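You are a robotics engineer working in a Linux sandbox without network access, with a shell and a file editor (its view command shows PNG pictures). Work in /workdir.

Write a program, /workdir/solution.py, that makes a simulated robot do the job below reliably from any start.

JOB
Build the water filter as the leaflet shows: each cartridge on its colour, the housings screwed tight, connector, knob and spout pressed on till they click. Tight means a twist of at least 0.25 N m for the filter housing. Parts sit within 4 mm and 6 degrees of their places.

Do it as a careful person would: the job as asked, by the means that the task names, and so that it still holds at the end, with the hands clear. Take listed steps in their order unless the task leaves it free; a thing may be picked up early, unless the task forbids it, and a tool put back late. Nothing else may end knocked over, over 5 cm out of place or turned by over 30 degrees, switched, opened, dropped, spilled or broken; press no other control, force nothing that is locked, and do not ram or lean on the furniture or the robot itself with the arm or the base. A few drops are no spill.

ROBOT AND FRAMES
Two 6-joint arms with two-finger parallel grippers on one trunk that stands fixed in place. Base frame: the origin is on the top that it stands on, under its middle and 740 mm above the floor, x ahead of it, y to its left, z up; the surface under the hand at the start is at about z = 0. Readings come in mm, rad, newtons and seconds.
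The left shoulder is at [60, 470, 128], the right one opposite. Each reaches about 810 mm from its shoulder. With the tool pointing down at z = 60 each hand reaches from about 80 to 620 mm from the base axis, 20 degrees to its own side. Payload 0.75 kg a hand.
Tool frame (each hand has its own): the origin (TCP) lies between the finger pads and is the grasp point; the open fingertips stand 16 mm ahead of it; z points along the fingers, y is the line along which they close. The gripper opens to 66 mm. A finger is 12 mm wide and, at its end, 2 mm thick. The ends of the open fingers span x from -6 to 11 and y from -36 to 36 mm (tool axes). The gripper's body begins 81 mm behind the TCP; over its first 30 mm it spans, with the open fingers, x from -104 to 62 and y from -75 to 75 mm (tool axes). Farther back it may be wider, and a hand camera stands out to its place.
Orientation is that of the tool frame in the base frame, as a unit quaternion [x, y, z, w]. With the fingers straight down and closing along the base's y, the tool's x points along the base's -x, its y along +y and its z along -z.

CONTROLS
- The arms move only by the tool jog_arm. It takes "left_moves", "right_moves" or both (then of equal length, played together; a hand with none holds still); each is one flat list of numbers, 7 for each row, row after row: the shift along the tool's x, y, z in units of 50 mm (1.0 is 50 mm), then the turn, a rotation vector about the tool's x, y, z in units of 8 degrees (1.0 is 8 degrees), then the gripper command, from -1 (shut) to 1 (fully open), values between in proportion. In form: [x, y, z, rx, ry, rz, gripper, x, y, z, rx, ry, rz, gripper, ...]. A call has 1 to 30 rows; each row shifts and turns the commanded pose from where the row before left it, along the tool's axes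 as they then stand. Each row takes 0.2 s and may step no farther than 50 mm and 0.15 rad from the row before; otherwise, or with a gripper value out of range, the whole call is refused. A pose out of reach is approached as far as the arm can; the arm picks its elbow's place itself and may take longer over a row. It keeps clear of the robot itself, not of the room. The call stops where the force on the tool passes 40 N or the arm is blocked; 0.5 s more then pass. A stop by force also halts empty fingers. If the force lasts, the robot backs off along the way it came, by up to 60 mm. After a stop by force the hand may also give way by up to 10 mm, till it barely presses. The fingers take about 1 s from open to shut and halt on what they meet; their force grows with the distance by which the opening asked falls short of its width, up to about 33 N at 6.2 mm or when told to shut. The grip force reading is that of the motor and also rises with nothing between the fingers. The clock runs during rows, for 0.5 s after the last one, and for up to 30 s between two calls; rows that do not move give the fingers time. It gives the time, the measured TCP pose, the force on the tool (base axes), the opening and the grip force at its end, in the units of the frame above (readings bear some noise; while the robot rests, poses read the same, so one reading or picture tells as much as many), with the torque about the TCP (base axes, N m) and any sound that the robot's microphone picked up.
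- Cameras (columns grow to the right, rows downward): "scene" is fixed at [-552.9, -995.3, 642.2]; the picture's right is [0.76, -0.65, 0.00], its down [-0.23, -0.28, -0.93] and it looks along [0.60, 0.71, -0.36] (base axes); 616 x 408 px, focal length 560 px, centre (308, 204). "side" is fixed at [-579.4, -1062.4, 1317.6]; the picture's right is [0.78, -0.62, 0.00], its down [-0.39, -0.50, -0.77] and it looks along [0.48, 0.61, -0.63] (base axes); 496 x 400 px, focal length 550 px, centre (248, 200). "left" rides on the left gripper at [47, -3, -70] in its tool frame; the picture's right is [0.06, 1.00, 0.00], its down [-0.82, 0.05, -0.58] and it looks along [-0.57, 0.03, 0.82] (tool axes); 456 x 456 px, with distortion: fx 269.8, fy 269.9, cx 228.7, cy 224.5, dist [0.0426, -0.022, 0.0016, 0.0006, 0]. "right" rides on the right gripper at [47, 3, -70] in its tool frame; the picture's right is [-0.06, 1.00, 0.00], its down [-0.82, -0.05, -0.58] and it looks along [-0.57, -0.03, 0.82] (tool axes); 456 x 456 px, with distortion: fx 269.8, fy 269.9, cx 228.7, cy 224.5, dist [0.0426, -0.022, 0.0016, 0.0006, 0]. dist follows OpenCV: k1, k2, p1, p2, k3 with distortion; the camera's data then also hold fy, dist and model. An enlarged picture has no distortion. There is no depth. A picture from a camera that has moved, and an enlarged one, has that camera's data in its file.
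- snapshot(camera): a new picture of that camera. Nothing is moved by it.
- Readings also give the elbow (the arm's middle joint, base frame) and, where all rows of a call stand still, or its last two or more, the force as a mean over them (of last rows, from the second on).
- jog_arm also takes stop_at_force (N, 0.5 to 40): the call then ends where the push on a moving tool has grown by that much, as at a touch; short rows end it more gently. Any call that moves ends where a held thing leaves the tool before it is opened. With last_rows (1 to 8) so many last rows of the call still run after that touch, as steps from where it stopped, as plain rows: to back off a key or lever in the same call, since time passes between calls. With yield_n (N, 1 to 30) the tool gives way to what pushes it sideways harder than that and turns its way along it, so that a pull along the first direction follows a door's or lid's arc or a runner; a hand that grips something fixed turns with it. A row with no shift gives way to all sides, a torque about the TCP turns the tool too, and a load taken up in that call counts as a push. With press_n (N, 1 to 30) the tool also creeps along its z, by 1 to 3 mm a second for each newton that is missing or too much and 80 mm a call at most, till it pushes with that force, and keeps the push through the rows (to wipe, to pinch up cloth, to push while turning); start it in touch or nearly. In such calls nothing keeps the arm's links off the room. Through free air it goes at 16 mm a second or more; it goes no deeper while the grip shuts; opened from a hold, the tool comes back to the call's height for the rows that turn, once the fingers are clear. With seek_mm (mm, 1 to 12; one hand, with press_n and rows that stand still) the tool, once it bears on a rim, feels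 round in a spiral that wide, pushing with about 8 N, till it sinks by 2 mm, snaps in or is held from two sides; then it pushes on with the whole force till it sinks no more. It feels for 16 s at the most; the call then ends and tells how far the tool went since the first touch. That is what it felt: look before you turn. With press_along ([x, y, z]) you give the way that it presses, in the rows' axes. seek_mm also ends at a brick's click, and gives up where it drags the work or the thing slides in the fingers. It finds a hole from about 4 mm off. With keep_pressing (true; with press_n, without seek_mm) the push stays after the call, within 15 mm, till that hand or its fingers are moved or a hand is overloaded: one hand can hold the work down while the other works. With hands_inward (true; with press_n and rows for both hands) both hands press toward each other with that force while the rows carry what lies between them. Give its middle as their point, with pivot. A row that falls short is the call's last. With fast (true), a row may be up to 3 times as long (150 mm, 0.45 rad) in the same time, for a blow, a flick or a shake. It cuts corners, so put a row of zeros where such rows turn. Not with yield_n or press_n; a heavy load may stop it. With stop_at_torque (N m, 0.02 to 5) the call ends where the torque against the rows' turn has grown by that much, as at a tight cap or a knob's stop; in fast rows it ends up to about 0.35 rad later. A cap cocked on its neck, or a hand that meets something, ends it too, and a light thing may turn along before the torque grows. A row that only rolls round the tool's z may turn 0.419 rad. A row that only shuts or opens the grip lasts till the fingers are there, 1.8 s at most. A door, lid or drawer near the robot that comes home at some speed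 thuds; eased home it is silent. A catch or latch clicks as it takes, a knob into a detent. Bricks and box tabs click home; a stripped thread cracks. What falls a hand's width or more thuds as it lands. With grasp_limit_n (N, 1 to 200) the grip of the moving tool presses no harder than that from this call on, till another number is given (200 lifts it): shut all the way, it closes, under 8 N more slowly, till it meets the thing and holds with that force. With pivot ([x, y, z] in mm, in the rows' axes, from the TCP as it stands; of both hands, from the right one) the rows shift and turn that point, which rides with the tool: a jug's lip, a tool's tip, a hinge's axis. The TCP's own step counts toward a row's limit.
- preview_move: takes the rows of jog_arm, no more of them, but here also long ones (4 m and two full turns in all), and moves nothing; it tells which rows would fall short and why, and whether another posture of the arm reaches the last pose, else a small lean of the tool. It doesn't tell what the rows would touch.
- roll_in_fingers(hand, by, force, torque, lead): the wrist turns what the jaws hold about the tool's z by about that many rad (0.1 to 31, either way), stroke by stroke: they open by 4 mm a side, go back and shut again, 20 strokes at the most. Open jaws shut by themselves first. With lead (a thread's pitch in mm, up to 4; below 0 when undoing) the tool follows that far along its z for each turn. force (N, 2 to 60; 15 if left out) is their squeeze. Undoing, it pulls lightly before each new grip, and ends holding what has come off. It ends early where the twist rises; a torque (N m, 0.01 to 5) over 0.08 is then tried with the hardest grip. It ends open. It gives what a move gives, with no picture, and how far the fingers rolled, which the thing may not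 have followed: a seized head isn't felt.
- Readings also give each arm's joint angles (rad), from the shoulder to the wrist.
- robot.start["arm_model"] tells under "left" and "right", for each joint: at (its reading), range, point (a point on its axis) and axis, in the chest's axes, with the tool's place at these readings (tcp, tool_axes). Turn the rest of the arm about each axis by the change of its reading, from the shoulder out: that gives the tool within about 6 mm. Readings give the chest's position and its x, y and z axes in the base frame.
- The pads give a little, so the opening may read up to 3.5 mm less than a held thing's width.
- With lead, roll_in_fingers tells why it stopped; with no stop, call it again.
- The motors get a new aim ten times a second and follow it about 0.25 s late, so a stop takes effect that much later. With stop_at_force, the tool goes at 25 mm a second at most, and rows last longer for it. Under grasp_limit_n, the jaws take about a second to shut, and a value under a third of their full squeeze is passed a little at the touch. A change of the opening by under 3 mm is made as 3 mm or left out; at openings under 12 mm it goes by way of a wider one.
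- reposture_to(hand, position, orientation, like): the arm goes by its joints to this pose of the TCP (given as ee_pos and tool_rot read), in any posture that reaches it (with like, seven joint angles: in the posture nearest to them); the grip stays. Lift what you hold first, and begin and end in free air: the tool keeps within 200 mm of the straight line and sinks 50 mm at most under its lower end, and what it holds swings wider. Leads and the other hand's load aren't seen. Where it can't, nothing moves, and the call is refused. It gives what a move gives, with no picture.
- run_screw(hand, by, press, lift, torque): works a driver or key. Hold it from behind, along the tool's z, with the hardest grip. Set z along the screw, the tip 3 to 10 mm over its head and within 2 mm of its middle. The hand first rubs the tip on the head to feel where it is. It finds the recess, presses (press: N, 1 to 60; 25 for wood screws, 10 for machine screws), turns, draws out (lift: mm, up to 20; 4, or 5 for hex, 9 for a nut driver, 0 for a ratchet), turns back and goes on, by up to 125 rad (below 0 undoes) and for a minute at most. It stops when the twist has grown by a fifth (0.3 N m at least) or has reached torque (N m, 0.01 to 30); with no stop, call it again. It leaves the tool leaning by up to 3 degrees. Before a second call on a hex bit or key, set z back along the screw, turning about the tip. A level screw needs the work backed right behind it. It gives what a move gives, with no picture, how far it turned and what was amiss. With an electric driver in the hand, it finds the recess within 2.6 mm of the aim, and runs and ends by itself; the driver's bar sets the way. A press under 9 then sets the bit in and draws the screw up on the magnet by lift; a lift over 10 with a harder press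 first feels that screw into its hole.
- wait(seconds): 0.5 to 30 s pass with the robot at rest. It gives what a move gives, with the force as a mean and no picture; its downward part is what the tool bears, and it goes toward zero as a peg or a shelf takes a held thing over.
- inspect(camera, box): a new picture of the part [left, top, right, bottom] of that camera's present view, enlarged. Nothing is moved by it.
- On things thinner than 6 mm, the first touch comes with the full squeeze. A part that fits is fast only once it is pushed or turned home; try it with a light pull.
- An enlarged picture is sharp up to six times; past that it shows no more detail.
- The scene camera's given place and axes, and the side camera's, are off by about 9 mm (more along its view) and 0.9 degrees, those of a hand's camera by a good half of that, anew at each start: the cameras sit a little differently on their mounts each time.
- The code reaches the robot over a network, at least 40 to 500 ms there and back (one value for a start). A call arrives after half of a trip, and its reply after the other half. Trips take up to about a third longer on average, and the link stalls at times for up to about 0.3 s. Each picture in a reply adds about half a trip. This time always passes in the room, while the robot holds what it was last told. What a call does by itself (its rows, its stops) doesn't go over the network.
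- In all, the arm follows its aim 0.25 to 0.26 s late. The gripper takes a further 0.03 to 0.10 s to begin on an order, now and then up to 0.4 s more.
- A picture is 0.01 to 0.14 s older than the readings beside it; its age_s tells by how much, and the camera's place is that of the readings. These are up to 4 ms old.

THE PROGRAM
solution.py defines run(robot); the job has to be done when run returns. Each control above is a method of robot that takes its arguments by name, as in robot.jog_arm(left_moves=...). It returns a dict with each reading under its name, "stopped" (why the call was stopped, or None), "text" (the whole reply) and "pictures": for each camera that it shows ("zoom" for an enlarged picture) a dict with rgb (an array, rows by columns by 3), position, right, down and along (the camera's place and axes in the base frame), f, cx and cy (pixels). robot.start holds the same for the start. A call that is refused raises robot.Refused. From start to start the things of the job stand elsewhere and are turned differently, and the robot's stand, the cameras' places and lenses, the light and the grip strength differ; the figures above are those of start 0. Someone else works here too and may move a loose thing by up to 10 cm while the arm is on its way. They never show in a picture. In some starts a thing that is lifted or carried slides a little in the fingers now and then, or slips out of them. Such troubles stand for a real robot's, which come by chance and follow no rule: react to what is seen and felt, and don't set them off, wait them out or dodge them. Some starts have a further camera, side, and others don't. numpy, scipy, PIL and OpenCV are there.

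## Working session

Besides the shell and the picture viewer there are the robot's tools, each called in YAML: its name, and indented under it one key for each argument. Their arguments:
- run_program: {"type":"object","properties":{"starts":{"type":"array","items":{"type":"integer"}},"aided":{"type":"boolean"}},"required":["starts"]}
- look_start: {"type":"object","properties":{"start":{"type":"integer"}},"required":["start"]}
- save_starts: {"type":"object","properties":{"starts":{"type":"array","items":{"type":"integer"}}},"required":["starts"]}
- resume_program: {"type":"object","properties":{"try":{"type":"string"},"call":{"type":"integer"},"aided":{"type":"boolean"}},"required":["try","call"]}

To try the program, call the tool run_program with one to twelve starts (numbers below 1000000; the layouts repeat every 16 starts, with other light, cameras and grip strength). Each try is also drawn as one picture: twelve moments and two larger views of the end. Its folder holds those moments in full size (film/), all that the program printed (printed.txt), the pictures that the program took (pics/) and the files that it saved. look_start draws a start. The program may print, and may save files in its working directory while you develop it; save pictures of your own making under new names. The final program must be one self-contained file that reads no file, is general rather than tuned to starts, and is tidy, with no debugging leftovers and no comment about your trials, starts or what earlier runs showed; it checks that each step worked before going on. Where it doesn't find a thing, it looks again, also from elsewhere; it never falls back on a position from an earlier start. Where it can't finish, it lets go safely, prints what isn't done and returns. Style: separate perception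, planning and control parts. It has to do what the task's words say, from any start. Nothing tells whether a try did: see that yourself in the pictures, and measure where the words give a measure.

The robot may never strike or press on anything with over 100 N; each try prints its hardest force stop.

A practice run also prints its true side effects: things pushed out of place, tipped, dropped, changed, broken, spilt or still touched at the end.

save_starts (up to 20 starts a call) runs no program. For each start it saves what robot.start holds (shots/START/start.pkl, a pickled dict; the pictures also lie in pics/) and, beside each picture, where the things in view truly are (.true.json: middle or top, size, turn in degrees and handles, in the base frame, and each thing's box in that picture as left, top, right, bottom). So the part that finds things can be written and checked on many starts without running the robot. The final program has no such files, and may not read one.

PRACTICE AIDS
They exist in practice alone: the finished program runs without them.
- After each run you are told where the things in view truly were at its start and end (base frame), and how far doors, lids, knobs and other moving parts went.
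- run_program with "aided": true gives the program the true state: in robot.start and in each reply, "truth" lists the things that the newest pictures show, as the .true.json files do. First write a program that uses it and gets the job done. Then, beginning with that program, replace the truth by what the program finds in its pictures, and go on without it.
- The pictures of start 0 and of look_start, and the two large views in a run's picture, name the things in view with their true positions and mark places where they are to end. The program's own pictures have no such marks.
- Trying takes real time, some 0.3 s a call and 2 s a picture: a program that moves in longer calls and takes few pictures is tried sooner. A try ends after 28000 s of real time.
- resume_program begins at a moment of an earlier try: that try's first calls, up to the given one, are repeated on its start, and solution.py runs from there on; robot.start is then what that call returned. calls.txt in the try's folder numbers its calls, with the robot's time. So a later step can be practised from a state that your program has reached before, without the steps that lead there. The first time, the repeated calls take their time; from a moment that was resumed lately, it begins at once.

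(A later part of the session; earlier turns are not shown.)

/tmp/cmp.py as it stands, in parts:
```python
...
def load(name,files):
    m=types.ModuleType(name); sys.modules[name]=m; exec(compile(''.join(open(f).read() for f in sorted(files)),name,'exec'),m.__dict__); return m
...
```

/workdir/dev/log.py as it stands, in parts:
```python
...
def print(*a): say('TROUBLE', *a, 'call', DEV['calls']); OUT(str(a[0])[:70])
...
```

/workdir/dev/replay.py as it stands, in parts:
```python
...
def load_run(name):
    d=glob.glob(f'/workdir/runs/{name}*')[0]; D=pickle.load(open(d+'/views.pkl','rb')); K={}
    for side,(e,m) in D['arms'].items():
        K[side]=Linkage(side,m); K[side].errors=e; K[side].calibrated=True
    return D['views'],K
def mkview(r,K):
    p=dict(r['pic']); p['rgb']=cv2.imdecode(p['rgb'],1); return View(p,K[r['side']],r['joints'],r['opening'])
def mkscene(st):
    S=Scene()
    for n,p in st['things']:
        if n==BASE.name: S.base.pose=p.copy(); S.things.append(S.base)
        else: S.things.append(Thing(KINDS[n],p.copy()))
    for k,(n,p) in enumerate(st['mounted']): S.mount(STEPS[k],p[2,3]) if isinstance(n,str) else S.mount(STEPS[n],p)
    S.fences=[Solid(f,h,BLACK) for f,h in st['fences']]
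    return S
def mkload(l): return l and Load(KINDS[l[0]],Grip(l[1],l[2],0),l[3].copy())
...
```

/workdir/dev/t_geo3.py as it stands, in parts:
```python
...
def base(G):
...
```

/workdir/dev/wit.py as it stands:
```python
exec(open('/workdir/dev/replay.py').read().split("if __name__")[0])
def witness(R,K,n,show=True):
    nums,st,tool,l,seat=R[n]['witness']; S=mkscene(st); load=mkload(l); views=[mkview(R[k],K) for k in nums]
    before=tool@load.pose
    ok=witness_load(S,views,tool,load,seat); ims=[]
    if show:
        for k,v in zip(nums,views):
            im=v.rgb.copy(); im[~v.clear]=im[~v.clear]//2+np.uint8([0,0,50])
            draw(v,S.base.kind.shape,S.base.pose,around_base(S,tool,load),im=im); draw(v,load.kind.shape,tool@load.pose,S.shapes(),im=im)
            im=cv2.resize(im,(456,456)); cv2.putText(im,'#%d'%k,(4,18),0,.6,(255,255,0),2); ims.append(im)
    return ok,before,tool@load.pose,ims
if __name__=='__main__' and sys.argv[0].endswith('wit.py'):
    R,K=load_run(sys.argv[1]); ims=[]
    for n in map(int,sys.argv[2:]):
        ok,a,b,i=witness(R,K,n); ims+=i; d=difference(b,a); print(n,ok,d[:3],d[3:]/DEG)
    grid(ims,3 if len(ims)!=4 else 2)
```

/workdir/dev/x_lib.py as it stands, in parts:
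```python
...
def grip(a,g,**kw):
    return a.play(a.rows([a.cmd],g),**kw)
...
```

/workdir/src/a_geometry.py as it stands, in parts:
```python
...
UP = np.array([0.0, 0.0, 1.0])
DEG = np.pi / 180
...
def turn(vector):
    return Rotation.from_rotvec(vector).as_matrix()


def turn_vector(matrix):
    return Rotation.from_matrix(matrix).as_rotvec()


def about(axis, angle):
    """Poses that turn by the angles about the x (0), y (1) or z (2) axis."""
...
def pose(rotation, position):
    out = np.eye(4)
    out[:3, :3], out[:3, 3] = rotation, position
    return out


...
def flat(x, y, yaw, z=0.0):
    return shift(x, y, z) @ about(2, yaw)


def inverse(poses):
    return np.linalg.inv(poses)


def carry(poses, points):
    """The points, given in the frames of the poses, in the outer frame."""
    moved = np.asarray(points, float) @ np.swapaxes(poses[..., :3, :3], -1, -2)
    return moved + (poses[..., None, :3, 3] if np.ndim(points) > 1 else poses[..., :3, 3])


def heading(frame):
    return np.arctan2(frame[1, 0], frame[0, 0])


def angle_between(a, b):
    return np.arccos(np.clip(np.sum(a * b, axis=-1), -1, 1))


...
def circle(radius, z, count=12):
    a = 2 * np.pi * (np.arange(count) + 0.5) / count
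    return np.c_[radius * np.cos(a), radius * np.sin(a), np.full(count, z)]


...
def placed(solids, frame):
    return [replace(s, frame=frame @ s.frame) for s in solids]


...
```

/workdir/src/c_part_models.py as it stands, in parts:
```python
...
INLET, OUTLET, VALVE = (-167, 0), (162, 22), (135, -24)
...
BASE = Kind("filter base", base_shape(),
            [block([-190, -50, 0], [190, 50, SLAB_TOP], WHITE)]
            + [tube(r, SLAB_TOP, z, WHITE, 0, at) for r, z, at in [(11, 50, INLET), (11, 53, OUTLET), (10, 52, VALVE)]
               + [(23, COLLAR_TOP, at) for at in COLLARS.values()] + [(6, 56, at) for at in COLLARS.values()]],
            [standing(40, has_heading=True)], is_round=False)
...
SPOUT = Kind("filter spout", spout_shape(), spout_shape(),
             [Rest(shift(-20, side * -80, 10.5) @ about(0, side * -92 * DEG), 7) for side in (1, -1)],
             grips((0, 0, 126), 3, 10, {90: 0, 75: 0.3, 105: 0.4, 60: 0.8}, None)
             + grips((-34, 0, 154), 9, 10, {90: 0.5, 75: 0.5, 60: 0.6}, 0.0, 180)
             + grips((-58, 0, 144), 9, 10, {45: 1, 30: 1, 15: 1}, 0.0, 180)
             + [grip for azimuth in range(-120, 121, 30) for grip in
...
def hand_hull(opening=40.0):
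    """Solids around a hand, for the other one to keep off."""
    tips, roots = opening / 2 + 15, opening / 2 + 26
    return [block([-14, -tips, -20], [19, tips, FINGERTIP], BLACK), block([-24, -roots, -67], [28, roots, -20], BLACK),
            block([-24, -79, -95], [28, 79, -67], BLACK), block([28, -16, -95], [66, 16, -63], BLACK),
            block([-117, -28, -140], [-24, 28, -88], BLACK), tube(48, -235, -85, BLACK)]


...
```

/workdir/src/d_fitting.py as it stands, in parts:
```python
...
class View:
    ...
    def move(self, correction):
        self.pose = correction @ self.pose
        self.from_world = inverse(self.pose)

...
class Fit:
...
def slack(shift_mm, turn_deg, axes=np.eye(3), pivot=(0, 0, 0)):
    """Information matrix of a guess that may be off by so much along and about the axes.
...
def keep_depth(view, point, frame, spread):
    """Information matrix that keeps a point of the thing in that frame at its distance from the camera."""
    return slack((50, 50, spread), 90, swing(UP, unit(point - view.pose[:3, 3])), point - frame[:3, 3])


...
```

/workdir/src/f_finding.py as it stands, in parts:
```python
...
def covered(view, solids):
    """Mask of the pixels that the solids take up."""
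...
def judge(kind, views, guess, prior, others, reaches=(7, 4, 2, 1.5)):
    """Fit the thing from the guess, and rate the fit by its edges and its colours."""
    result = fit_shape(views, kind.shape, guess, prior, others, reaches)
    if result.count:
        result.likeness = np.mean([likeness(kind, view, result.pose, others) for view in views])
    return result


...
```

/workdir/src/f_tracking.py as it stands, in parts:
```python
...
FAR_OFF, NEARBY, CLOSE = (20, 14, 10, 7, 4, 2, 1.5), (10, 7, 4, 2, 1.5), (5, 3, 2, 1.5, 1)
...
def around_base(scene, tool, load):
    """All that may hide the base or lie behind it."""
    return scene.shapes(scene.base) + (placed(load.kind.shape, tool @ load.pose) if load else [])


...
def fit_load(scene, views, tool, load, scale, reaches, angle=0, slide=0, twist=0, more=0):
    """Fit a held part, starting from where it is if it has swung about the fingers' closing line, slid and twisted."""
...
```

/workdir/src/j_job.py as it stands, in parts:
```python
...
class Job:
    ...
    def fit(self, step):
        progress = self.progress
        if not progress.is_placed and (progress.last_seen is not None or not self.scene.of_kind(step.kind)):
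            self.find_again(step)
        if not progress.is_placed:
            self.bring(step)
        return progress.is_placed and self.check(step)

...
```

```bash
cd /workdir/dev; cat common.py; cat > a_tmp.py <<'E'
exec(open('/workdir/dev/wit.py').read().split("if __name__=='__main__' and sys.argv[0].endswith('wit.py')")[0])
R,K=load_run('064_start130')
import time
for n in [95,98,101,110,129]:
    nums,st,tool,l,seat=R[n]['witness']; S=mkscene(st); load=mkload(l)
    for k in nums:
        v=mkview(R[k],K); others=around_base(S,tool,load); res=[]; t=time.time()
        for a in np.arange(-4.5,4.6,1.5):
            for b in np.arange(-4.5,4.6,1.5):
                M=v.pose@about(0,a*DEG)@about(1,b*DEG)@v.from_world
                start=M@S.base.pose; s=carry(M,seat)
                f=judge(BASE if 0 else S.base.kind,[v],start,slack(3,1.5,pivot=s-start[:3,3])+keep_depth(v,s,start,2),others,NEARBY)
                res.append((f.score,f.likeness,f.count,a,b,f.pose))
        res.sort(key=lambda r:-r[0])
        P=res[0][5]; D=v.from_world@P@inverse(S.base.pose)@v.pose
        print(k,R[k]['side'],np.round(R[k]['joints'],2),'%.1fs'%(time.time()-t),[tuple(np.round(r[:5],2)) for r in res[:1]],[round(r[0],2) for r in res[1:8]],'cam turn',turn_vector(D[:3,:3])/DEG,'shift',D[:3,3])
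E
python3 a_tmp.py 2>&1 | sed 's/np.float64//g'
```

```text
import pickle,json,glob,time,os,sys
for f in sorted(glob.glob('/workdir/src/*.py')): exec(compile(open(f).read(),f,'exec'))
np.set_printoptions(precision=2,suppress=True,linewidth=200)
def grid(ims,n,name='/tmp/m.png'):
    ims=list(ims); ims+=[0*ims[0]]*(-len(ims)%n)
    cv2.imwrite(name,np.vstack([np.hstack(ims[i:i+n]) for i in range(0,len(ims),n)])[...,::-1])
def draw(view,solids,M,others=(),scale=1,im=None,mask=False):
    if im is None:
        im=view.rgb.copy()
        if mask: im[~view.clear]=im[~view.clear]//2+np.uint8([0,0,90])
        im=cv2.resize(im,None,fx=scale,fy=scale,interpolation=cv2.INTER_CUBIC)
    E=expected_edges(view,placed(solids,M),list(others))
    if E is not None:
        s=max(1,view.focal[0]/350); off,w=match_edges(view,E,1.5*s)
        for u,r,c in zip(E.pixels,off/s,w):
            cv2.circle(im,tuple(np.int32(((u+.5)*scale-.5)*16)),12,(0,255,0) if abs(r)<1 and c>.3 else (255,0,255),-1,cv2.LINE_AA,4)
    return im
def loadpic(f):
    p=json.load(open(f[:-4]+'.json')); p['rgb']=cv2.imread(f)[...,::-1].copy(); return p
MOUNT={'left':pose(turn(np.array([-28.05,-26.47,83.67])*DEG),[47.3,-2.8,-70.4]),'right':pose(turn(np.array([-26.86,-28.56,90.25])*DEG),[47.3,2.85,-69.55])}
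def load_survey(d):
    D=pickle.load(open(d+'/survey.pkl','rb')); K={}
    for side in SHOULDERS:
        K[side]=Linkage(side,D['mounts'][side]); K[side].errors=D['errors'][side]; K[side].calibrated=True
    return K,[View(p,K[side],j,o) for side,p,j,o in D['log']],D['base']
def survey_dir(s): return ([d for d in sorted(glob.glob(f'../runs/0*_start{s}')) if os.path.exists(d+'/survey.pkl')] or [None])[-1]
KINDS={k.name:k for k in [BASE,RING,BOARD,HOLDER,HOUSING,CONNECTOR,KNOB,SPOUT,LEAFLET,*CARTRIDGES.values()]}
def load_scene(s):
    S=Scene()
    for n,p in pickle.load(open(f'/tmp/scene{s}.pkl','rb')): S.things.append(Thing(KINDS[n],p))
    S.base=S.things[0]; return S
def crop(v,im,p,r,scale):
    c=(v.project(p)*scale).astype(int); c=np.clip(c,0,im.shape[0]); im=cv2.copyMakeBorder(im,r,r,r,r,cv2.BORDER_CONSTANT); return im[c[1]:c[1]+2*r,c[0]:c[0]+2*r]
95 left [-1.09 -1.09  2.16  0.03  1.25  0.02] 10.7s [((0.92), (0.55), (91.0), (1.5), (-1.5))] [(0.91), (0.89), (0.77), (0.47), (0.45), (0.4), (0.37)] cam turn [ 0.54 -1.02 -0.87] shift [-5.68 -1.03 -0.27]
96 left [-0.37  0.56  0.84 -0.86  1.92  1.56] 10.4s [((0.74), (0.33), (88.0), (0.0), (-1.5))] [(0.73), (0.71), (0.65), (0.48), (0.32), (0.3), (0.28)] cam turn [-0.65 -0.39 -0.24] shift [ 1.93 -1.54 -0.81]
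98 left [-1.07 -1.11  2.2   0.01  1.23  0.04] 10.3s [((0.92), (0.6), (101.0), (0.0), (-3.0))] [(0.9), (0.89), (0.75), (0.47), (0.46), (0.36), (0.34)] cam turn [ 0.08 -1.22 -0.76] shift [-2.78 -5.06 -1.77]
99 left [-0.56  0.11  1.23 -0.54  1.66  1.17] 10.9s [((0.67), (0.56), (97.0), (1.5), (3.0))] [(0.67), (0.6), (0.56), (0.56), (0.5), (0.37), (0.36)] cam turn [-0.53  1.08  0.07] shift [ 7.25 -9.18 -5.77]
101 left [-1.06 -1.16  2.33 -0.    1.16  0.06] 10.7s [((0.93), (0.58), (103.0), (1.5), (-1.5))] [(0.92), (0.91), (0.87), (0.7), (0.49), (0.41), (0.39)] cam turn [ 0.56 -0.45 -1.31] shift [-4.34 -3.19 -1.02]
102 left [-0.37  0.53  1.03 -0.83  1.82  1.69] 11.1s [((0.78), (0.45), (107.0), (-1.5), (0.0))] [(0.74), (0.73), (0.55), (0.52), (0.31), (0.3), (0.3)] cam turn [-0.71 -0.54  0.43] shift [ 0.68 -2.58 -1.13]
110 left [-1.09 -1.15  2.33  0.03  1.15  0.03] 10.6s [((0.92), (0.6), (105.0), (1.5), (0.0))] [(0.92), (0.91), (0.91), (0.77), (0.51), (0.38), (0.37)] cam turn [ 0.65 -0.12 -1.38] shift [-6.34 -1.4  -0.27]
111 left [-0.91  0.11  1.11 -0.14  1.69  0.51] 10.8s [((0.89), (0.77), (80.0), (0.0), (1.5))] [(0.88), (0.86), (0.54), (0.53), (0.53), (0.34), (0.33)] cam turn [-0.74 -0.05  0.13] shift [11.71 -7.48 -4.03]
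129 left [-1.12 -1.14  2.3   0.05  1.17 -0.01] 10.8s [((0.94), (0.52), (106.0), (0.0), (-1.5))] [(0.93), (0.91), (0.9), (0.47), (0.43), (0.36), (0.36)] cam turn [-0.07 -1.02 -0.35] shift [-5.26 -5.89 -2.43]
130 left [-0.37  0.53  1.   -0.83  1.83  1.66] 11.2s [((0.71), (0.38), (112.0), (-1.5), (0.0))] [(0.69), (0.68), (0.67), (0.39), (0.34), (0.28), (0.26)] cam turn [-0.2  -0.31  0.64] shift [-2.66  0.12 -0.23]
```

```bash
cd /workdir/dev; grep -n "def circle" -A6 ../src/a_geometry.py; grep -n "def judge" -A14 ../src/f_finding.py; cat > a_tmp.py <<'E'
exec(open('/workdir/dev/wit.py').read().split("if __name__=='__main__' and sys.argv[0].endswith('wit.py')")[0])
def wrap(a): return (a+np.pi)%(2*np.pi)-np.pi
def line_up(scene,view,seat,others,mm,deg,depth):
    base=scene.base; best=Fit(base.pose)
    for ways in (np.zeros((1,3)),circle(1.7*DEG,0,6),circle(3.3*DEG,0,12)):
        for way in ways:
            M=view.pose@pose(turn(way))@view.from_world
            start,point=M@base.pose,carry(M,seat)
            f=judge(base.kind,[view],start,slack(mm,deg,pivot=point-start[:3,3])+keep_depth(view,point,start,depth),others,NEARBY)
            best=max(best,f,key=lambda f:f.score)
        if best.score>0.55: break
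    if best.score>0.45: view.move(base.pose@inverse(best.pose))
    return best.score
def wl(scene,views,tool,load,seat,*prm):
    sc=[]
    for view in views:
        view.clear &= covered(view, placed(hand_hull(load.grip.width), tool)) == 0
        sc.append(line_up(scene,view,seat,around_base(scene,tool,load),*prm))
    trial=replace(load)
    for change, amounts in (("angle", (0, -3, 3, -6, 6, -10, 10, -15, 15, -21, 21)),
                            ("twist", (0, -5, 5, -11, 11, -18, 18)), ("slide", (0, -5, 5, 10, 15))):
        fits = [fit_load(scene, views, tool, trial, 1, NEARBY, **{change: amount}) for amount in amounts]
        best = max(fits, key=lambda fit: fit.score + 0.02 * (fit is fits[0]))
        trial.pose = inverse(tool) @ best.pose
    return sc,best
out=[]
for name in sys.argv[1:]:
    R,K=load_run(name)
    for n,r in enumerate(R):
        if 'witness' not in r: continue
        nums,st,tool,l,seat=r['witness']; line='%s #%d'%(name[-6:],n)
        T=R[nums[-1]]['truth']+R[nums[0]]['truth']; tb=[x for x in T if x['name']==BASE.name]; ts=[x for x in T if x['name']==SPOUT.name]
        for prm in ((2,.4,.2),(3,1.,.2),(3,1.5,2)):
            S=mkscene(st); load=mkload(l); views=[mkview(R[k],K) for k in nums]
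            sc,b=wl(S,views,tool,load,seat,*prm)
            rel=inverse(S.base.pose)@b.pose; c=carry(rel,[34,0,80]); e=''
            if tb and ts:
                B=inverse(flat(*tb[0]['centre'][:2],tb[0]['yaw']*DEG)); ct=carry(B,ts[0]['centre'])
                e='e%s y%.0f t%.1f/%d'%(np.round(c-ct,0).astype(int),wrap(heading(rel)+np.pi/2-(ts[0]['yaw']-tb[0]['yaw'])*DEG)/DEG,angle_between(rel[:3,2],UP)/DEG,ts[0]['tilt'])
            line+=' | %s %.2f foot%s %s'%(' '.join('%.2f'%s for s in sc),b.score,np.round(rel[:2,3]-OUTLET,1),e)
        print(line,flush=True)
E
(timeout 560 python3 a_tmp.py 064_start130 064_start117 > /tmp/w1.txt 2>&1 &) ; timeout 560 python3 a_tmp.py 064_start115 064_start119 064_start121 064_start125 064_start126 064_start127 064_start131 064_start138 059_start101 059_start105 > /tmp/w2.txt 2>&1; sleep 5; cat /tmp/w1.txt /tmp/w2.txt | tr -s ' '
```

```text
106:def circle(radius, z, count=12):
107-    a = 2 * np.pi * (np.arange(count) + 0.5) / count
108-    return np.c_[radius * np.cos(a), radius * np.sin(a), np.full(count, z)]
109-
110-
111-def lattice(xs, ys, zs):
112-    return np.array(list(itertools.product(*map(np.atleast_1d, (xs, ys, zs)))), float)
161:def judge(kind, views, guess, prior, others, reaches=(7, 4, 2, 1.5)):
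162-    """Fit the thing from the guess, and rate the fit by its edges and its colours."""
163-    result = fit_shape(views, kind.shape, guess, prior, others, reaches)
164-    if result.count:
165-        result.likeness = np.mean([likeness(kind, view, result.pose, others) for view in views])
166-    return result
167-
168-
169-def candidates(kind, views, others, hiding, region):
170-    """Fits of the kind, in all its ways to rest, within the region."""
171-    fits = []
172-    for rest in kind.rests:
173-        for guess in guesses(kind, rest, views, region, hiding, 7 if kind.size > 70 else 9):
174-            best_views = views_of(kind, guess, views, others)
175-            if best_views:
Traceback (most recent call last):
 File "/workdir/dev/a_tmp.py", line 35, in <module>
 sc,b=wl(S,views,tool,load,seat,*prm)
 ~~^^^^^^^^^^^^^^^^^^^^^^^^^^^^^
 File "/workdir/dev/a_tmp.py", line 18, in wl
 sc.append(line_up(scene,view,seat,around_base(scene,tool,load),*prm))
 ~~~~~~~^^^^^^^^^^^^^^^^^^^^^^^^^^^^^^^^^^^^^^^^^^^^^^^^^^^
 File "/workdir/dev/a_tmp.py", line 7, in line_up
 M=view.pose@pose(turn(way))@view.from_world
 ~~~~^^^^^^^^^^^
TypeError: pose() missing 1 required positional argument: 'position'
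Traceback (most recent call last):
 File "/workdir/dev/a_tmp.py", line 35, in <module>
 sc,b=wl(S,views,tool,load,seat,*prm)
 ~~^^^^^^^^^^^^^^^^^^^^^^^^^^^^^
 File "/workdir/dev/a_tmp.py", line 18, in wl
 sc.append(line_up(scene,view,seat,around_base(scene,tool,load),*prm))
 ~~~~~~~^^^^^^^^^^^^^^^^^^^^^^^^^^^^^^^^^^^^^^^^^^^^^^^^^^^
 File "/workdir/dev/a_tmp.py", line 7, in line_up
 M=view.pose@pose(turn(way))@view.from_world
 ~~~~^^^^^^^^^^^
TypeError: pose() missing 1 required positional argument: 'position'
```

```bash
cd /workdir/dev; sed -i 's/pose(turn(way))/pose(turn(way),0)/' a_tmp.py; export OMP_NUM_THREADS=1 OPENBLAS_NUM_THREADS=1
timeout 560 python3 a_tmp.py 064_start130 064_start117 > /tmp/w1.txt 2>&1 & timeout 560 python3 a_tmp.py 064_start115 064_start119 064_start121 064_start125 064_start126 064_start127 064_start131 064_start138 059_start101 059_start105 > /tmp/w2.txt 2>&1; wait; cat /tmp/w1.txt /tmp/w2.txt | tr -s ' '
```

```text
art130 #95 | 0.89 0.76 0.88 foot[ 0.4 -1.9] e[9 3 2] y15 t1.9/2 | 0.92 0.70 0.88 foot[ 0.8 -1.8] e[0 1 1] y-1 t1.4/2 | 0.91 0.73 0.88 foot[ 1.5 -2.5] e[1 0 1] y-1 t0.9/2
art130 #98 | 0.84 0.62 0.79 foot[-16.8 9.3] e[3 2 5] y6 t5.0/6 | 0.92 0.71 0.83 foot[-14.3 8.7] e[2 1 0] y-1 t5.4/6 | 0.91 0.71 0.84 foot[-14.1 8.8] e[4 1 0] y2 t5.2/6
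art130 #101 | 0.82 0.72 0.67 foot[-17.4 -4.9] e[ 5 -3 -2] y-0 t8.7/15 | 0.93 0.77 0.70 foot[-20.1 -3.2] e[ 7 -2 -2] y3 t9.6/15 | 0.93 0.73 0.70 foot[-22.1 -2.2] e[-5 1 -1] y-14 t9.5/15
art130 #104 | 0.78 0.76 0.81 foot[-21.4 10.5] e[2 1 2] y8 t7.9/10 | 0.61 0.75 0.84 foot[-16.6 7.7] e[ 1 -1 0] y-1 t7.2/10 | 0.94 0.76 0.87 foot[-20.2 9.8] e[0 0 0] y-0 t9.1/10
art130 #107 | 0.82 0.68 0.86 foot[-19. 10.6] e[-3 1 3] y1 t6.3/8 | 0.62 0.78 0.91 foot[-14.1 8.2] e[ 1 -1 1] y-0 t6.1/8 | 0.92 0.74 0.90 foot[-18.3 10.5] e[-1 0 2] y1 t7.5/8
art130 #110 | 0.79 0.75 0.67 foot[-11.5 10.4] e[18 7 -5] y24 t5.1/5 | 0.64 0.89 0.83 foot[-11.7 11.4] e[ 7 1 -5] y6 t4.7/5 | 0.92 0.88 0.78 foot[-14.6 9.8] e[3 1 0] y3 t4.9/5
art130 #113 | 0.82 0.49 0.65 foot[-13.9 4.9] e[-4 -1 1] y-11 t6.3/5 | 0.90 0.67 0.75 foot[-20.8 5.8] e[-6 0 3] y-8 t8.1/5 | 0.92 0.71 0.77 foot[-20.2 5.7] e[-5 0 3] y-7 t8.0/5
art130 #116 | 0.90 0.86 0.45 foot[ 2.7 34.4] e[22 8 -5] y9 t16.2/10 | 0.94 0.87 0.46 foot[ 3.4 31.5] e[ 22 14 -28] y8 t9.6/10 | 0.93 0.84 0.52 foot[ 2.7 20.7] e[23 10 -5] y10 t3.8/10
art130 #119 | 0.91 0.84 0.42 foot[ 1.2 26.3] e[16 11 -7] y1 t10.7/10 | 0.92 0.82 0.48 foot[ 2.2 29. ] e[ 21 11 -18] y9 t12.0/10 | 0.92 0.81 0.47 foot[ 2.1 25.4] e[ 21 10 -19] y9 t9.5/10
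art130 #129 | 0.94 0.70 0.85 foot[-1.7 0.4] e[-2 1 1] y-1 t1.1/2 | 0.94 0.71 0.86 foot[-1.1 0.3] e[0 0 1] y-2 t1.7/2 | 0.95 0.68 0.88 foot[-1.1 0.4] e[0 0 0] y-1 t1.7/2
art130 #132 | 0.90 0.72 0.81 foot[-1.2 1.1] e[-2 0 0] y-3 t1.1/1 | 0.92 0.73 0.82 foot[-2. 1.9] e[0 0 0] y-1 t0.2/1 | 0.91 0.74 0.81 foot[-2.1 1.9] e[0 0 0] y-1 t0.3/1
art117 #105 | 0.83 0.65 0.67 foot[1.8 1.6] e[-4 0 0] y-7 t0.9/1 | 0.86 0.69 0.67 foot[1.4 2.3] e[-4 0 0] y-6 t1.0/1 | 0.86 0.75 0.64 foot[0.5 2.5] e[-4 0 0] y-7 t1.4/1
art117 #108 | 0.84 0.68 0.65 foot[ 1.1 -0.4] e[-4 -2 0] y-10 t1.0/1 | 0.86 0.71 0.66 foot[1.4 0.1] e[-4 -1 0] y-10 t0.8/1 | 0.85 0.73 0.64 foot[1.1 0.1] e[-7 -1 0] y-16 t1.1/1
art117 #111 | 0.83 0.65 0.59 foot[-3.6 -2.3] e[-4 0 -4] y1 t1.4/3 | 0.85 0.70 0.60 foot[ 1.3 -0.8] e[ 2 2 -3] y7 t2.9/3 | 0.83 0.72 0.57 foot[ 1.2 -0.7] e[ 2 2 -3] y7 t2.4/3
art115 #124 | 0.84 0.60 0.86 foot[3.1 0.8] e[0 0 1] y1 t2.8/3 | 0.79 0.64 0.86 foot[3.2 0.9] e[1 0 1] y1 t2.7/3 | 0.82 0.64 0.87 foot[3.1 0.9] e[1 0 1] y1 t2.7/3
art115 #127 | 0.78 0.63 0.90 foot[-0.2 -1.2] e[-1 -1 1] y-1 t0.3/0 | 0.78 0.68 0.90 foot[-0.4 -1.4] e[-1 -1 1] y-1 t0.3/0 | 0.82 0.67 0.90 foot[-0.4 -1.4] e[-1 -1 1] y-1 t0.4/0
art119 #120 | 0.80 0.57 0.90 foot[5.7 4.6] e[3 0 0] y1 t1.8/1 | 0.81 0.56 0.90 foot[4.7 3.3] e[ 2 -1 1] y1 t1.9/1 | 0.81 0.62 0.90 foot[4.5 3.2] e[ 1 -1 1] y1 t1.9/1
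art119 #123 | 0.79 0.63 0.87 foot[0.5 2. ] e[ 1 -2 1] y-0 t1.0/1 | 0.79 0.68 0.88 foot[0.5 2. ] e[ 1 -2 1] y0 t1.0/1 | 0.79 0.69 0.87 foot[0.4 2.2] e[ 1 -1 1] y0 t1.0/1
art121 #104 | 0.90 0.87 0.91 foot[2.7 5.1] e[ 0 -3 0] y1 t2.8/2 | 0.90 0.85 0.91 foot[3. 5.6] e[ 0 -2 0] y1 t2.8/2 | 0.87 0.83 0.91 foot[2.7 5.1] e[ 0 -3 0] y1 t2.7/2
art121 #107 | 0.91 0.87 0.93 foot[1.4 0.5] e[-1 -3 0] y1 t0.7/0 | 0.90 0.86 0.92 foot[1.5 0.6] e[ 0 -2 0] y1 t0.5/0 | 0.92 0.86 0.93 foot[1.4 0.7] e[ 0 -2 0] y1 t0.5/0
art125 #93 | 0.81 0.74 0.84 foot[ 4.7 -1.2] e[ 1 -1 1] y1 t2.2/2 | 0.82 0.74 0.84 foot[ 4.7 -1.2] e[ 1 -1 1] y1 t2.1/2 | 0.83 0.76 0.84 foot[ 5.1 -1.2] e[ 2 -1 1] y2 t2.2/2
art125 #96 | 0.86 0.70 0.84 foot[ 0.9 -1.8] e[ 0 -2 2] y0 t0.5/1 | 0.89 0.70 0.87 foot[ 0.9 -1.8] e[ 0 -2 1] y0 t0.6/1 | 0.87 0.73 0.86 foot[ 0.9 -1.4] e[ 1 -1 1] y0 t1.2/1
art126 #103 | 0.74 0.81 0.86 foot[6.9 4.7] e[1 0 0] y2 t3.4/2 | 0.70 0.82 0.85 foot[5.7 3.5] e[ 0 -2 1] y2 t3.7/2 | 0.73 0.80 0.86 foot[6.2 4.1] e[ 0 -1 1] y2 t3.4/2
art126 #106 | 0.82 0.86 0.84 foot[-0.8 -0.4] e[1 0 1] y2 t1.0/1 | 0.81 0.88 0.84 foot[-1. -0.4] e[1 0 0] y3 t1.0/1 | 0.83 0.89 0.84 foot[-1.1 -0.5] e[1 0 1] y2 t1.0/1
art127 #100 | 0.84 0.74 0.84 foot[ 1.3 11. ] e[-6 -3 3] y-10 t1.7/2 | 0.85 0.75 0.88 foot[ 3.6 11.9] e[ 1 -3 1] y2 t3.8/2 | 0.82 0.74 0.88 foot[ 3.1 11.7] e[ 0 -3 1] y2 t3.6/2
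art127 #103 | 0.74 0.82 0.90 foot[-0.9 6.5] e[ 1 -3 1] y-1 t2.3/2 | 0.72 0.82 0.90 foot[-1.1 6.6] e[ 1 -2 1] y-1 t2.2/2 | 0.74 0.82 0.91 foot[-0.9 6.5] e[ 1 -2 1] y-1 t2.2/2
art131 #98 | 0.79 0.60 0.88 foot[1.7 4.2] e[-1 1 1] y1 t2.1/2 | 0.85 0.57 0.88 foot[1.5 4.5] e[-1 1 1] y1 t1.8/2 | 0.82 0.57 0.89 foot[1.8 4.4] e[0 1 1] y1 t1.8/2
art131 #101 | 0.80 0.61 0.84 foot[1.6 0.2] e[0 1 2] y1 t0.2/0 | 0.80 0.67 0.84 foot[1.6 0. ] e[0 1 1] y1 t0.2/0 | 0.80 0.58 0.86 foot[1.6 0.2] e[0 1 2] y1 t0.2/0
art138 #102 | 0.83 0.66 0.80 foot[2. 1.1] e[0 0 1] y-1 t2.3/2 | 0.79 0.66 0.82 foot[2. 0.9] e[12 1 1] y19 t2.3/2 | 0.82 0.66 0.81 foot[2.2 1.1] e[ 0 -1 1] y-1 t2.2/2
art138 #105 | 0.81 0.89 0.89 foot[ 0.2 -0.9] e[-1 -2 1] y-1 t0.6/1 | 0.82 0.90 0.89 foot[ 0.3 -0.8] e[-1 -2 1] y-1 t0.7/1 | 0.86 0.92 0.90 foot[ 0.4 -0.5] e[ 0 -1 1] y-1 t0.5/1
art101 #101 | 0.87 0.87 0.86 foot[2.3 3.2] e[ 0 -1 0] y1 t2.0/0 | 0.82 0.88 0.84 foot[2.5 3.8] e[0 0 0] y1 t1.8/0 | 0.82 0.85 0.84 foot[2.5 3.8] e[0 0 0] y1 t1.7/0
art101 #104 | 0.83 0.84 0.84 foot[-0.6 1.5] e[ 0 -1 0] y2 t0.5/1 | 0.82 0.90 0.85 foot[-0.6 1.6] e[0 0 0] y2 t0.4/1 | 0.82 0.86 0.85 foot[-0.6 1.6] e[0 0 0] y2 t0.4/1
art101 #107 | 0.81 0.85 0.82 foot[ 1.1 -1.3] e[ 0 -1 0] y2 t0.4/2 | 0.80 0.84 0.84 foot[ 1.3 -1. ] e[1 0 0] y2 t0.6/2 | 0.81 0.88 0.85 foot[ 1.2 -1.1] e[0 0 0] y2 t0.6/2
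art101 #110 | 0.79 0.89 0.83 foot[0.2 2.5] e[ 0 -1 0] y2 t1.8/1 | 0.81 0.85 0.81 foot[0.1 2.6] e[0 0 0] y2 t1.6/1 | 0.81 0.86 0.82 foot[0.1 2.7] e[0 0 0] y2 t1.5/1
art105 #96 | 0.77 0.81 0.90 foot[-1. 8.6] e[ 1 -2 0] y1 t2.5/2 | 0.78 0.84 0.90 foot[-1.3 8.5] e[ 0 -2 1] y1 t2.5/2 | 0.79 0.83 0.91 foot[-1. 9.] e[ 1 -1 1] y1 t2.3/2
art105 #99 | 0.77 0.85 0.93 foot[1.1 1.5] e[-1 -2 0] y1 t0.1/2 | 0.79 0.85 0.92 foot[1. 1.6] e[ 0 -1 0] y2 t0.2/2 | 0.84 0.89 0.93 foot[0.9 1.5] e[ 0 -1 0] y2 t0.5/2
art105 #102 | 0.79 0.85 0.92 foot[1.7 2. ] e[ 1 -1 0] y1 t0.9/1 | 0.79 0.85 0.91 foot[1.8 2. ] e[1 0 0] y2 t0.9/1 | 0.81 0.85 0.92 foot[1.4 1.8] e[1 0 0] y2 t0.7/1
art105 #105 | 0.81 0.88 0.91 foot[-0.3 -0.1] e[ 0 -2 0] y2 t0.8/1 | 0.81 0.86 0.92 foot[-0.2 0.2] e[ 0 -1 0] y2 t0.5/1 | 0.83 0.87 0.91 foot[-0.5 -0.2] e[ 0 -2 0] y2 t0.6/1
```

```bash
cd /workdir; sed -n '/STEP 9/,/STEP 10/p' runs/064_start140/trace.txt | cut -c1-230 | awk '/^      [0-9]+ adv/{n++; if (last_enter>0 && n-last_enter<0) next} {print}' | sed -n 1,150p
```

```text
! STEP 9 call 866 t 1249 real 2481
!  plan hose connector at [161. -58.] R slope -0 cost 19.2   STAGE [ 448.3 -227.5    9.4] up 0
  > pick 866
  > approach 866
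   view #93 vs reading [-0.2, 0.35, 0.48]
   track #93 True 0.84/0.82/104 0.55/0.65/105 0.82/0.82/104 0.17/0.42/112 0.33/0.62/106 0.18/0.35/104 0.54/0.64/105 d[ 0.6 -0.3 -0.3] r[ 0. -0.  0.] at [161.2 -57.8   7.1] TRUE [160. -58.  10.] y21 t90 z[0.0, 19.0]
      870 adv16.0 left65.3 off1.8 tw0.7 push-12(2) lag-4.0 lat1 w37.0
      871 adv15.0 left50.0 off0.6 tw0.3 push1(3) lag-4.3 lat1 w37.0
      872 adv6.6 left43.2 off0.1 tw0.3 push-0(3) lag-4.5 lat0 w37.0
      873 adv2.8 left40.1 off0.3 tw0.2 push-0(3) lag-4.8 lat0 w37.0
      874 adv1.5 left38.9 off0.4 tw0.1 push-1(2) lag-4.5 lat1 w37.0
      875 adv1.5 left37.3 off0.3 tw0.1 push-0(3) lag-4.6 lat1 w37.0
   view #94 vs reading [-0.39, 0.24, 0.21]
!    track #94 False 0.00/0.02/177 0.00/0.02/177 0.00/0.04/168 d[0. 0. 0.] r[0. 0. 0.] at [161.2 -57.8   7.1] TRUE [233.   5.  10.] y167 t90 z[-1.0, 20.0]
      877 adv7.0 left48.2 off2.5 tw0.7 push-13(1) lag12.0 lat3 w37.0
      878 adv7.0 left45.3 off2.8 tw1.0 push-11(3) lag16.1 lat4 w37.0
      879 adv9.0 left40.5 off1.5 tw0.7 push-10(4) lag20.3 lat1 w37.0
      880 adv12.8 left27.2 off0.6 tw0.2 push-9(5) lag19.8 lat2 w37.0
      881 adv23.4 left4.0 off1.7 tw0.3 push0(5) lag20.1 lat1 w37.0
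      882 adv4.0 left0.3 off0.7 tw0.3 push0(5) lag20.5 lat0 w37.0
! TROUBLE hose connector: it can't be made out from close by call 882
  > recover 882
   view #95 vs reading [-0.0, -0.26, 0.11]
   view #96 vs reading [0.2, -0.11, -0.38]
   view #97 vs reading [-0.11, 0.08, -0.33]
!  plan hose connector at [235.   4.] L slope 40 cost 5.6   STAGE [275. 100.   0.] up 1
  > pick 890
  > approach 890
   view #98 vs reading [0.6, 0.99, 0.64]
   track #98 True 0.78/0.68/96 0.57/0.63/101 0.57/0.63/101 0.21/0.31/105 0.26/0.50/112 0.22/0.12/106 0.78/0.68/96 d[-0.2 -0.5  0.1] r[-0.   0.  -0.2] at [235.1   3.3   8.9] TRUE [233.   5.  10.] y167 t90 z[-1.0, 20.0]
      894 adv16.0 left67.5 off6.3 tw1.0 push-11(3) lag-1.8 lat5 w36.8
      895 adv16.0 left51.6 off2.0 tw0.7 push-0(3) lag-1.7 lat1 w36.8
      896 adv7.5 left43.4 off0.4 tw0.3 push0(3) lag-2.4 lat1 w36.8
      897 adv3.0 left41.3 off0.9 tw0.3 push0(4) lag-1.5 lat0 w36.8
      898 adv1.8 left39.6 off1.3 tw0.5 push-0(3) lag-1.4 lat2 w36.8
      899 adv1.5 left36.6 off0.4 tw0.1 push0(4) lag-3.0 lat1 w36.8
   view #99 vs reading [0.51, 0.77, 0.19]
   track #99 True 0.75/0.71/164 0.27/0.67/171 d[0.3 0.  0.4] r[-0.   0.   0.4] at [235.2   3.3   9.3] TRUE [233.   5.  10.] y167 t90 z[-1.0, 20.0]
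      901 adv7.0 left29.9 off0.5 tw0.6 push-0(3) lag-2.3 lat2 w36.8
      902 adv7.0 left22.6 off0.6 tw0.4 push0(4) lag-2.5 lat0 w36.8
      903 adv7.0 left15.6 off0.3 tw0.4 push-0(4) lag-2.6 lat1 w36.8
      904 adv7.0 left9.2 off0.7 tw0.4 push0(4) lag-2.0 lat1 w36.8
      905 adv5.1 left3.7 off0.7 tw0.4 push0(4) lag-2.4 lat1 w36.8
      906 adv2.0 left2.1 off0.2 tw0.4 push-1(3) lag-2.0 lat0 w36.8
      907 adv1.5 left0.4 off0.5 tw0.3 push0(4) lag-2.2 lat2 w36.8
      909 adv7.0 left45.3 off0.3 tw0.6 push-12(2) lag14.4 lat1 w17.4
      910 adv7.0 left42.2 off0.6 tw0.4 push-9(5) lag18.3 lat5 w17.4
      911 adv9.2 left34.7 off1.4 tw0.5 push-10(4) lag20.0 lat2 w17.4
      912 adv15.3 left19.5 off0.5 tw0.3 push0(4) lag20.1 lat1 w17.4
      913 adv19.5 left0.6 off1.0 tw0.1 push0(4) lag20.7 lat0 w17.4
!   picked w17.4 grip 32.8
  > set_down 913
  > hover 913
   view #100 vs reading [0.19, 0.77, 0.08]
   track_load #100 True 0.86/0.00/90 d[-1.3 -0.  -0.3] r[-0.1 -0.4  0.1] at [274.1 102.1  66.9] TRUE [272. 100.  70.] y130 t1 z[45.0, 95.0]
      916 adv10.0 left33.1 off0.6 tw0.3 push-12(2) lag-3.1 lat1 w17.4
      917 adv10.0 left23.7 off0.5 tw0.5 push0(3) lag-2.5 lat0 w17.4
      918 adv9.2 left14.6 off0.3 tw0.2 push-1(2) lag-2.4 lat1 w17.4
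      919 adv4.2 left10.0 off0.6 tw0.2 push-0(2) lag-2.9 lat0 w17.4
      920 adv1.6 left8.2 off0.5 tw0.3 push0(2) lag-3.0 lat1 w17.4
      921 adv1.5 left7.4 off0.9 tw0.3 push-0(2) lag-2.3 lat2 w17.4
      922 adv2.5 left4.7 off1.1 tw0.1 push0(3) lag-2.5 lat0 w17.4
      923 adv2.5 left2.3 off1.1 tw0.3 push1(3) lag-2.4 lat1 w17.4
      924 adv2.5 left0.9 off1.1 tw0.2 push2(4) lag-1.3 lat1 w17.4
      925 adv2.5 left0.8 off1.2 tw0.6 push5(8) lag1.1 lat3 w17.4
      926 adv2.5 left0.8 off1.3 tw0.6 push6(8) lag2.1 lat1 w17.4
  > let_go 926
      929 adv8.0 left80.7 off3.9 tw0.8 push-12(2) lag6.7 lat5 w37.6
      930 adv11.4 left70.5 off1.9 tw0.8 push-11(3) lag7.9 lat4 w37.6
      931 adv19.6 left54.8 off5.4 tw0.9 push0(3) lag11.8 lat3 w37.6
      932 adv32.2 left22.6 off1.3 tw0.3 push-0(2) lag11.8 lat2 w37.6
      933 adv22.6 left-0.8 off1.0 tw0.3 push-0(2) lag11.0 lat1 w37.6
!  plan hose connector at [275. 100.] L slope 90 cost 1.1   
  > pick 933
  > approach 933
   view #101 vs reading [0.04, -0.07, -0.09]
   track #101 True 0.59/0.76/57 0.44/0.72/78 0.19/0.45/103 0.09/0.26/105 0.10/0.27/115 0.09/0.16/106 0.09/0.40/101 d[ 0.4  0.5 -0.3] r[-0. -0. -0.] at [275.4 100.5  23.4] TRUE [273.  99.  25.] y131 t0 z[0.0, 50.0]
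      936 adv16.0 left58.4 off0.8 tw0.3 push-14(-0) lag-10.9 lat8 w37.6
      937 adv11.2 left52.5 off0.5 tw0.4 push-13(1) lag-5.6 lat4 w37.6
      938 adv8.0 left48.4 off0.8 tw1.0 push-11(3) lag-1.6 lat1 w37.6
      939 adv5.7 left42.4 off0.5 tw0.4 push1(1) lag-2.0 lat5 w37.6
      940 adv2.4 left39.5 off1.1 tw0.2 push1(2) lag-2.5 lat0 w37.6
      941 adv1.5 left37.5 off0.8 tw0.3 push0(2) lag-3.0 lat2 w37.6
   view #102 vs reading [0.51, -0.32, 0.1]
   track #102 True 0.65/0.80/121 0.34/0.74/160 d[-0.2  0.2 -0.3] r[ 0.   0.1 -0. ] at [275.3 100.7  23.1] TRUE [273.  99.  25.] y131 t0 z[0.0, 50.0]
      943 adv7.0 left32.3 off2.1 tw0.3 push1(3) lag-1.5 lat1 w37.6
      944 adv7.0 left24.6 off0.3 tw0.3 push1(3) lag-2.2 lat2 w37.6
      945 adv7.0 left18.2 off0.4 tw0.2 push-0(3) lag-1.6 lat1 w37.6
      946 adv7.0 left11.1 off0.6 tw0.3 push-1(2) lag-1.7 lat0 w37.6
      947 adv6.1 left5.5 off0.2 tw0.4 push-0(2) lag-1.2 lat0 w37.6
      948 adv3.0 left1.6 off0.5 tw0.4 push-1(1) lag-2.1 lat0 w37.6
      949 adv1.5 left0.4 off0.7 tw0.4 push1(3) lag-1.8 lat1 w37.6
      951 adv7.0 left44.8 off3.6 tw0.8 push-12(2) lag10.1 lat2 w17.4
      952 adv7.2 left43.6 off3.5 tw1.0 push-10(4) lag16.1 lat0 w17.4
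      953 adv8.1 left36.2 off0.2 tw0.4 push-11(3) lag16.9 lat3 w17.4
      954 adv14.0 left22.8 off0.5 tw0.1 push1(5) lag17.5 lat1 w17.4
      955 adv22.8 left-0.1 off0.9 tw0.2 push0(4) lag17.4 lat1 w17.4
!   picked w17.4 grip 32.9
  > insert 955
  > hover 955
   view #103 vs reading [0.24, 0.4, 0.04]
   track_base #103 True 0.82/0.76/71 0.84/0.76/66 d[-1.3  0.9 -0.5] r[0.2 0.2 0.4] at [124.7 208.   27.6] TRUE [124. 208.  29.] y25 t0 z[0.0, 58.0]
   track_load #103 True 0.59/0.00/57 d[-0.9 -0.1 -0.4] r[-0.1  0.  -0. ] at [-25.  139.7 140.1] TRUE [-26. 140. 142.] y-145 t2 z[117.0, 167.0]
      958 adv14.0 left69.7 off1.4 tw0.3 push-11(3) lag-0.7 lat0 w17.4
      959 adv14.0 left55.6 off1.1 tw0.3 push-1(2) lag-0.8 lat0 w17.4
      960 adv14.0 left42.2 off0.4 tw0.3 push0(3) lag-0.2 lat0 w17.4
      961 adv10.0 left31.9 off0.5 tw0.3 push0(3) lag-0.5 lat1 w17.4
      962 adv4.3 left27.1 off0.6 tw0.3 push-0(3) lag-1.0 lat0 w17.4
      963 adv1.7 left25.4 off0.6 tw0.3 push-0(2) lag-1.0 lat0 w17.4
      964 adv1.5 left23.6 off0.8 tw0.2 push-1(2) lag-1.3 lat1 w17.4
   view #104 vs reading [0.29, 0.25, 0.27]
   track_base #104 True 0.61/0.78/128 d[ 0.1 -0.1  0.1] r[-0.  -0.  -0.1] at [124.7 207.9  27.7] TRUE [124. 208.  29.] y25 t0 z[0.0, 58.0]
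   track_load #104 True 0.65/0.00/98 d[0.1 0.  0.1] r[-0.2  0.1  0. ] at [-27.4 137.6  81.7] TRUE [-29. 138.  84.] y-145 t1 z[59.0, 109.0]
  > enter 965
      966 adv2.5 left21.2 off0.4 tw0.2 push1(3) lag-1.1 lat0 w17.4
      967 adv2.3 left19.2 off0.5 tw0.3 push-0(3) lag-0.8 lat0 w17.4
      968 adv1.5 left17.5 off0.8 tw0.1 push0(3) lag-1.0 lat0 w17.4
      969 adv0.0 left16.6 off0.8 tw0.1 push-0(2) lag-1.9 lat2 w17.4
      970 adv0.0 left16.5 off0.8 tw0.1 push-1(1) lag-2.0 lat2 w17.4
      971 adv0.0 left15.3 off0.8 tw0.2 push-1(1) lag-3.1 lat2 w17.4
      972 adv0.0 left14.1 off1.0 tw0.4 push-2(0) lag-4.3 lat3 w17.4
      973 adv0.0 left14.1 off0.9 tw0.4 push-2(-0) lag-4.3 lat4 w17.4
      974 adv0.0 left13.5 off0.2 tw0.5 push-1(1) lag-4.9 lat3 w17.4
      975 adv1.5 left13.5 off1.1 tw0.5 push-2(-0) lag-3.4 lat0 w17.4
      976 adv1.5 left13.5 off2.2 tw0.4 push3(5) lag-1.9 lat2 w17.4
      977 adv1.5 left13.6 off2.1 tw0.4 push6(9) lag-0.4 lat4 w17.4
      978 adv2.5 left13.4 off2.1 tw0.5 push8(10) lag-0.2 lat3 w17.4
      979 adv2.5 left13.4 off2.1 tw0.5 push11(13) lag1.1 lat1 w17.4
      980 adv2.5 left13.4 off2.1 tw0.5 push14(16) lag2.9 lat1 w17.4
      981 adv2.5 left12.8 off2.0 tw0.7 push16(18) lag4.1 lat2 w17.4
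!   enter False left 12.8 push 16 call 981
      983 adv7.0 left17.9 off1.6 tw0.3 push-11(3) lag10.0 lat1 w17.4
      984 adv8.1 left11.6 off1.2 tw0.7 push-10(4) lag11.8 lat2 w17.4
      985 adv11.6 left-0.0 off1.3 tw0.4 push-0(4) lag11.8 lat0 w17.4
      986 adv4.4 left32.0 off2.8 tw0.2 push-4(-1) lag-7.4 lat7 w17.4
      987 adv4.4 left27.7 off0.7 tw0.2 push-1(0) lag-7.3 lat9 w17.4
      988 adv2.1 left27.1 off1.4 tw0.3 push-1(0) lag-5.9 lat7 w17.4
      989 adv1.7 left25.4 off0.9 tw0.3 push0(1) lag-5.9 lat6 w17.4
      990 adv1.5 left23.6 off0.6 tw0.4 push0(1) lag-6.2 lat1 w17.4
   view #105 vs reading [0.66, 0.25, -0.23]
   track_base #105 True 0.62/0.78/128 d[-0.2 -0.3 -0.5] r[-0.1  0.2 -0. ] at [124.7 207.6  27.3] TRUE [124. 208.  29.] y25 t0 z[0.0, 58.0]
   track_load #105 True 0.71/0.00/98 0.70/0.00/97 0.65/0.00/98 0.70/0.00/98 0.45/0.00/83 0.38/0.00/126 0.39/0.00/98 d[0.  0.1 0. ] r[-0.1  0.1  0. ] at [-27.3 137.6  82.3] TRUE [-28. 138.  84.] y-145 t0 z[59.0, 109.0]
  > enter 991
      992 adv2.5 left22.7 off1.7 tw0.4 push1(1) lag-4.5 lat1 w17.4
      993 adv2.5 left20.6 off1.1 tw0.6 push0(1) lag-4.1 lat2 w17.4
      994 adv2.0 left20.1 off0.8 tw0.7 push1(2) lag-2.6 lat3 w17.4
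      995 adv1.7 left18.7 off1.4 tw0.5 push-0(1) lag-2.3 lat7 w17.4
      996 adv1.5 left16.6 off1.6 tw0.4 push0(1) lag-2.8 lat7 w17.4
      997 adv0.0 left15.6 off1.5 tw0.4 push-1(-0) lag-3.9 lat1 w17.4
      998 adv0.0 left15.0 off0.8 tw0.4 push-2(-1) lag-4.5 lat4 w17.4
```

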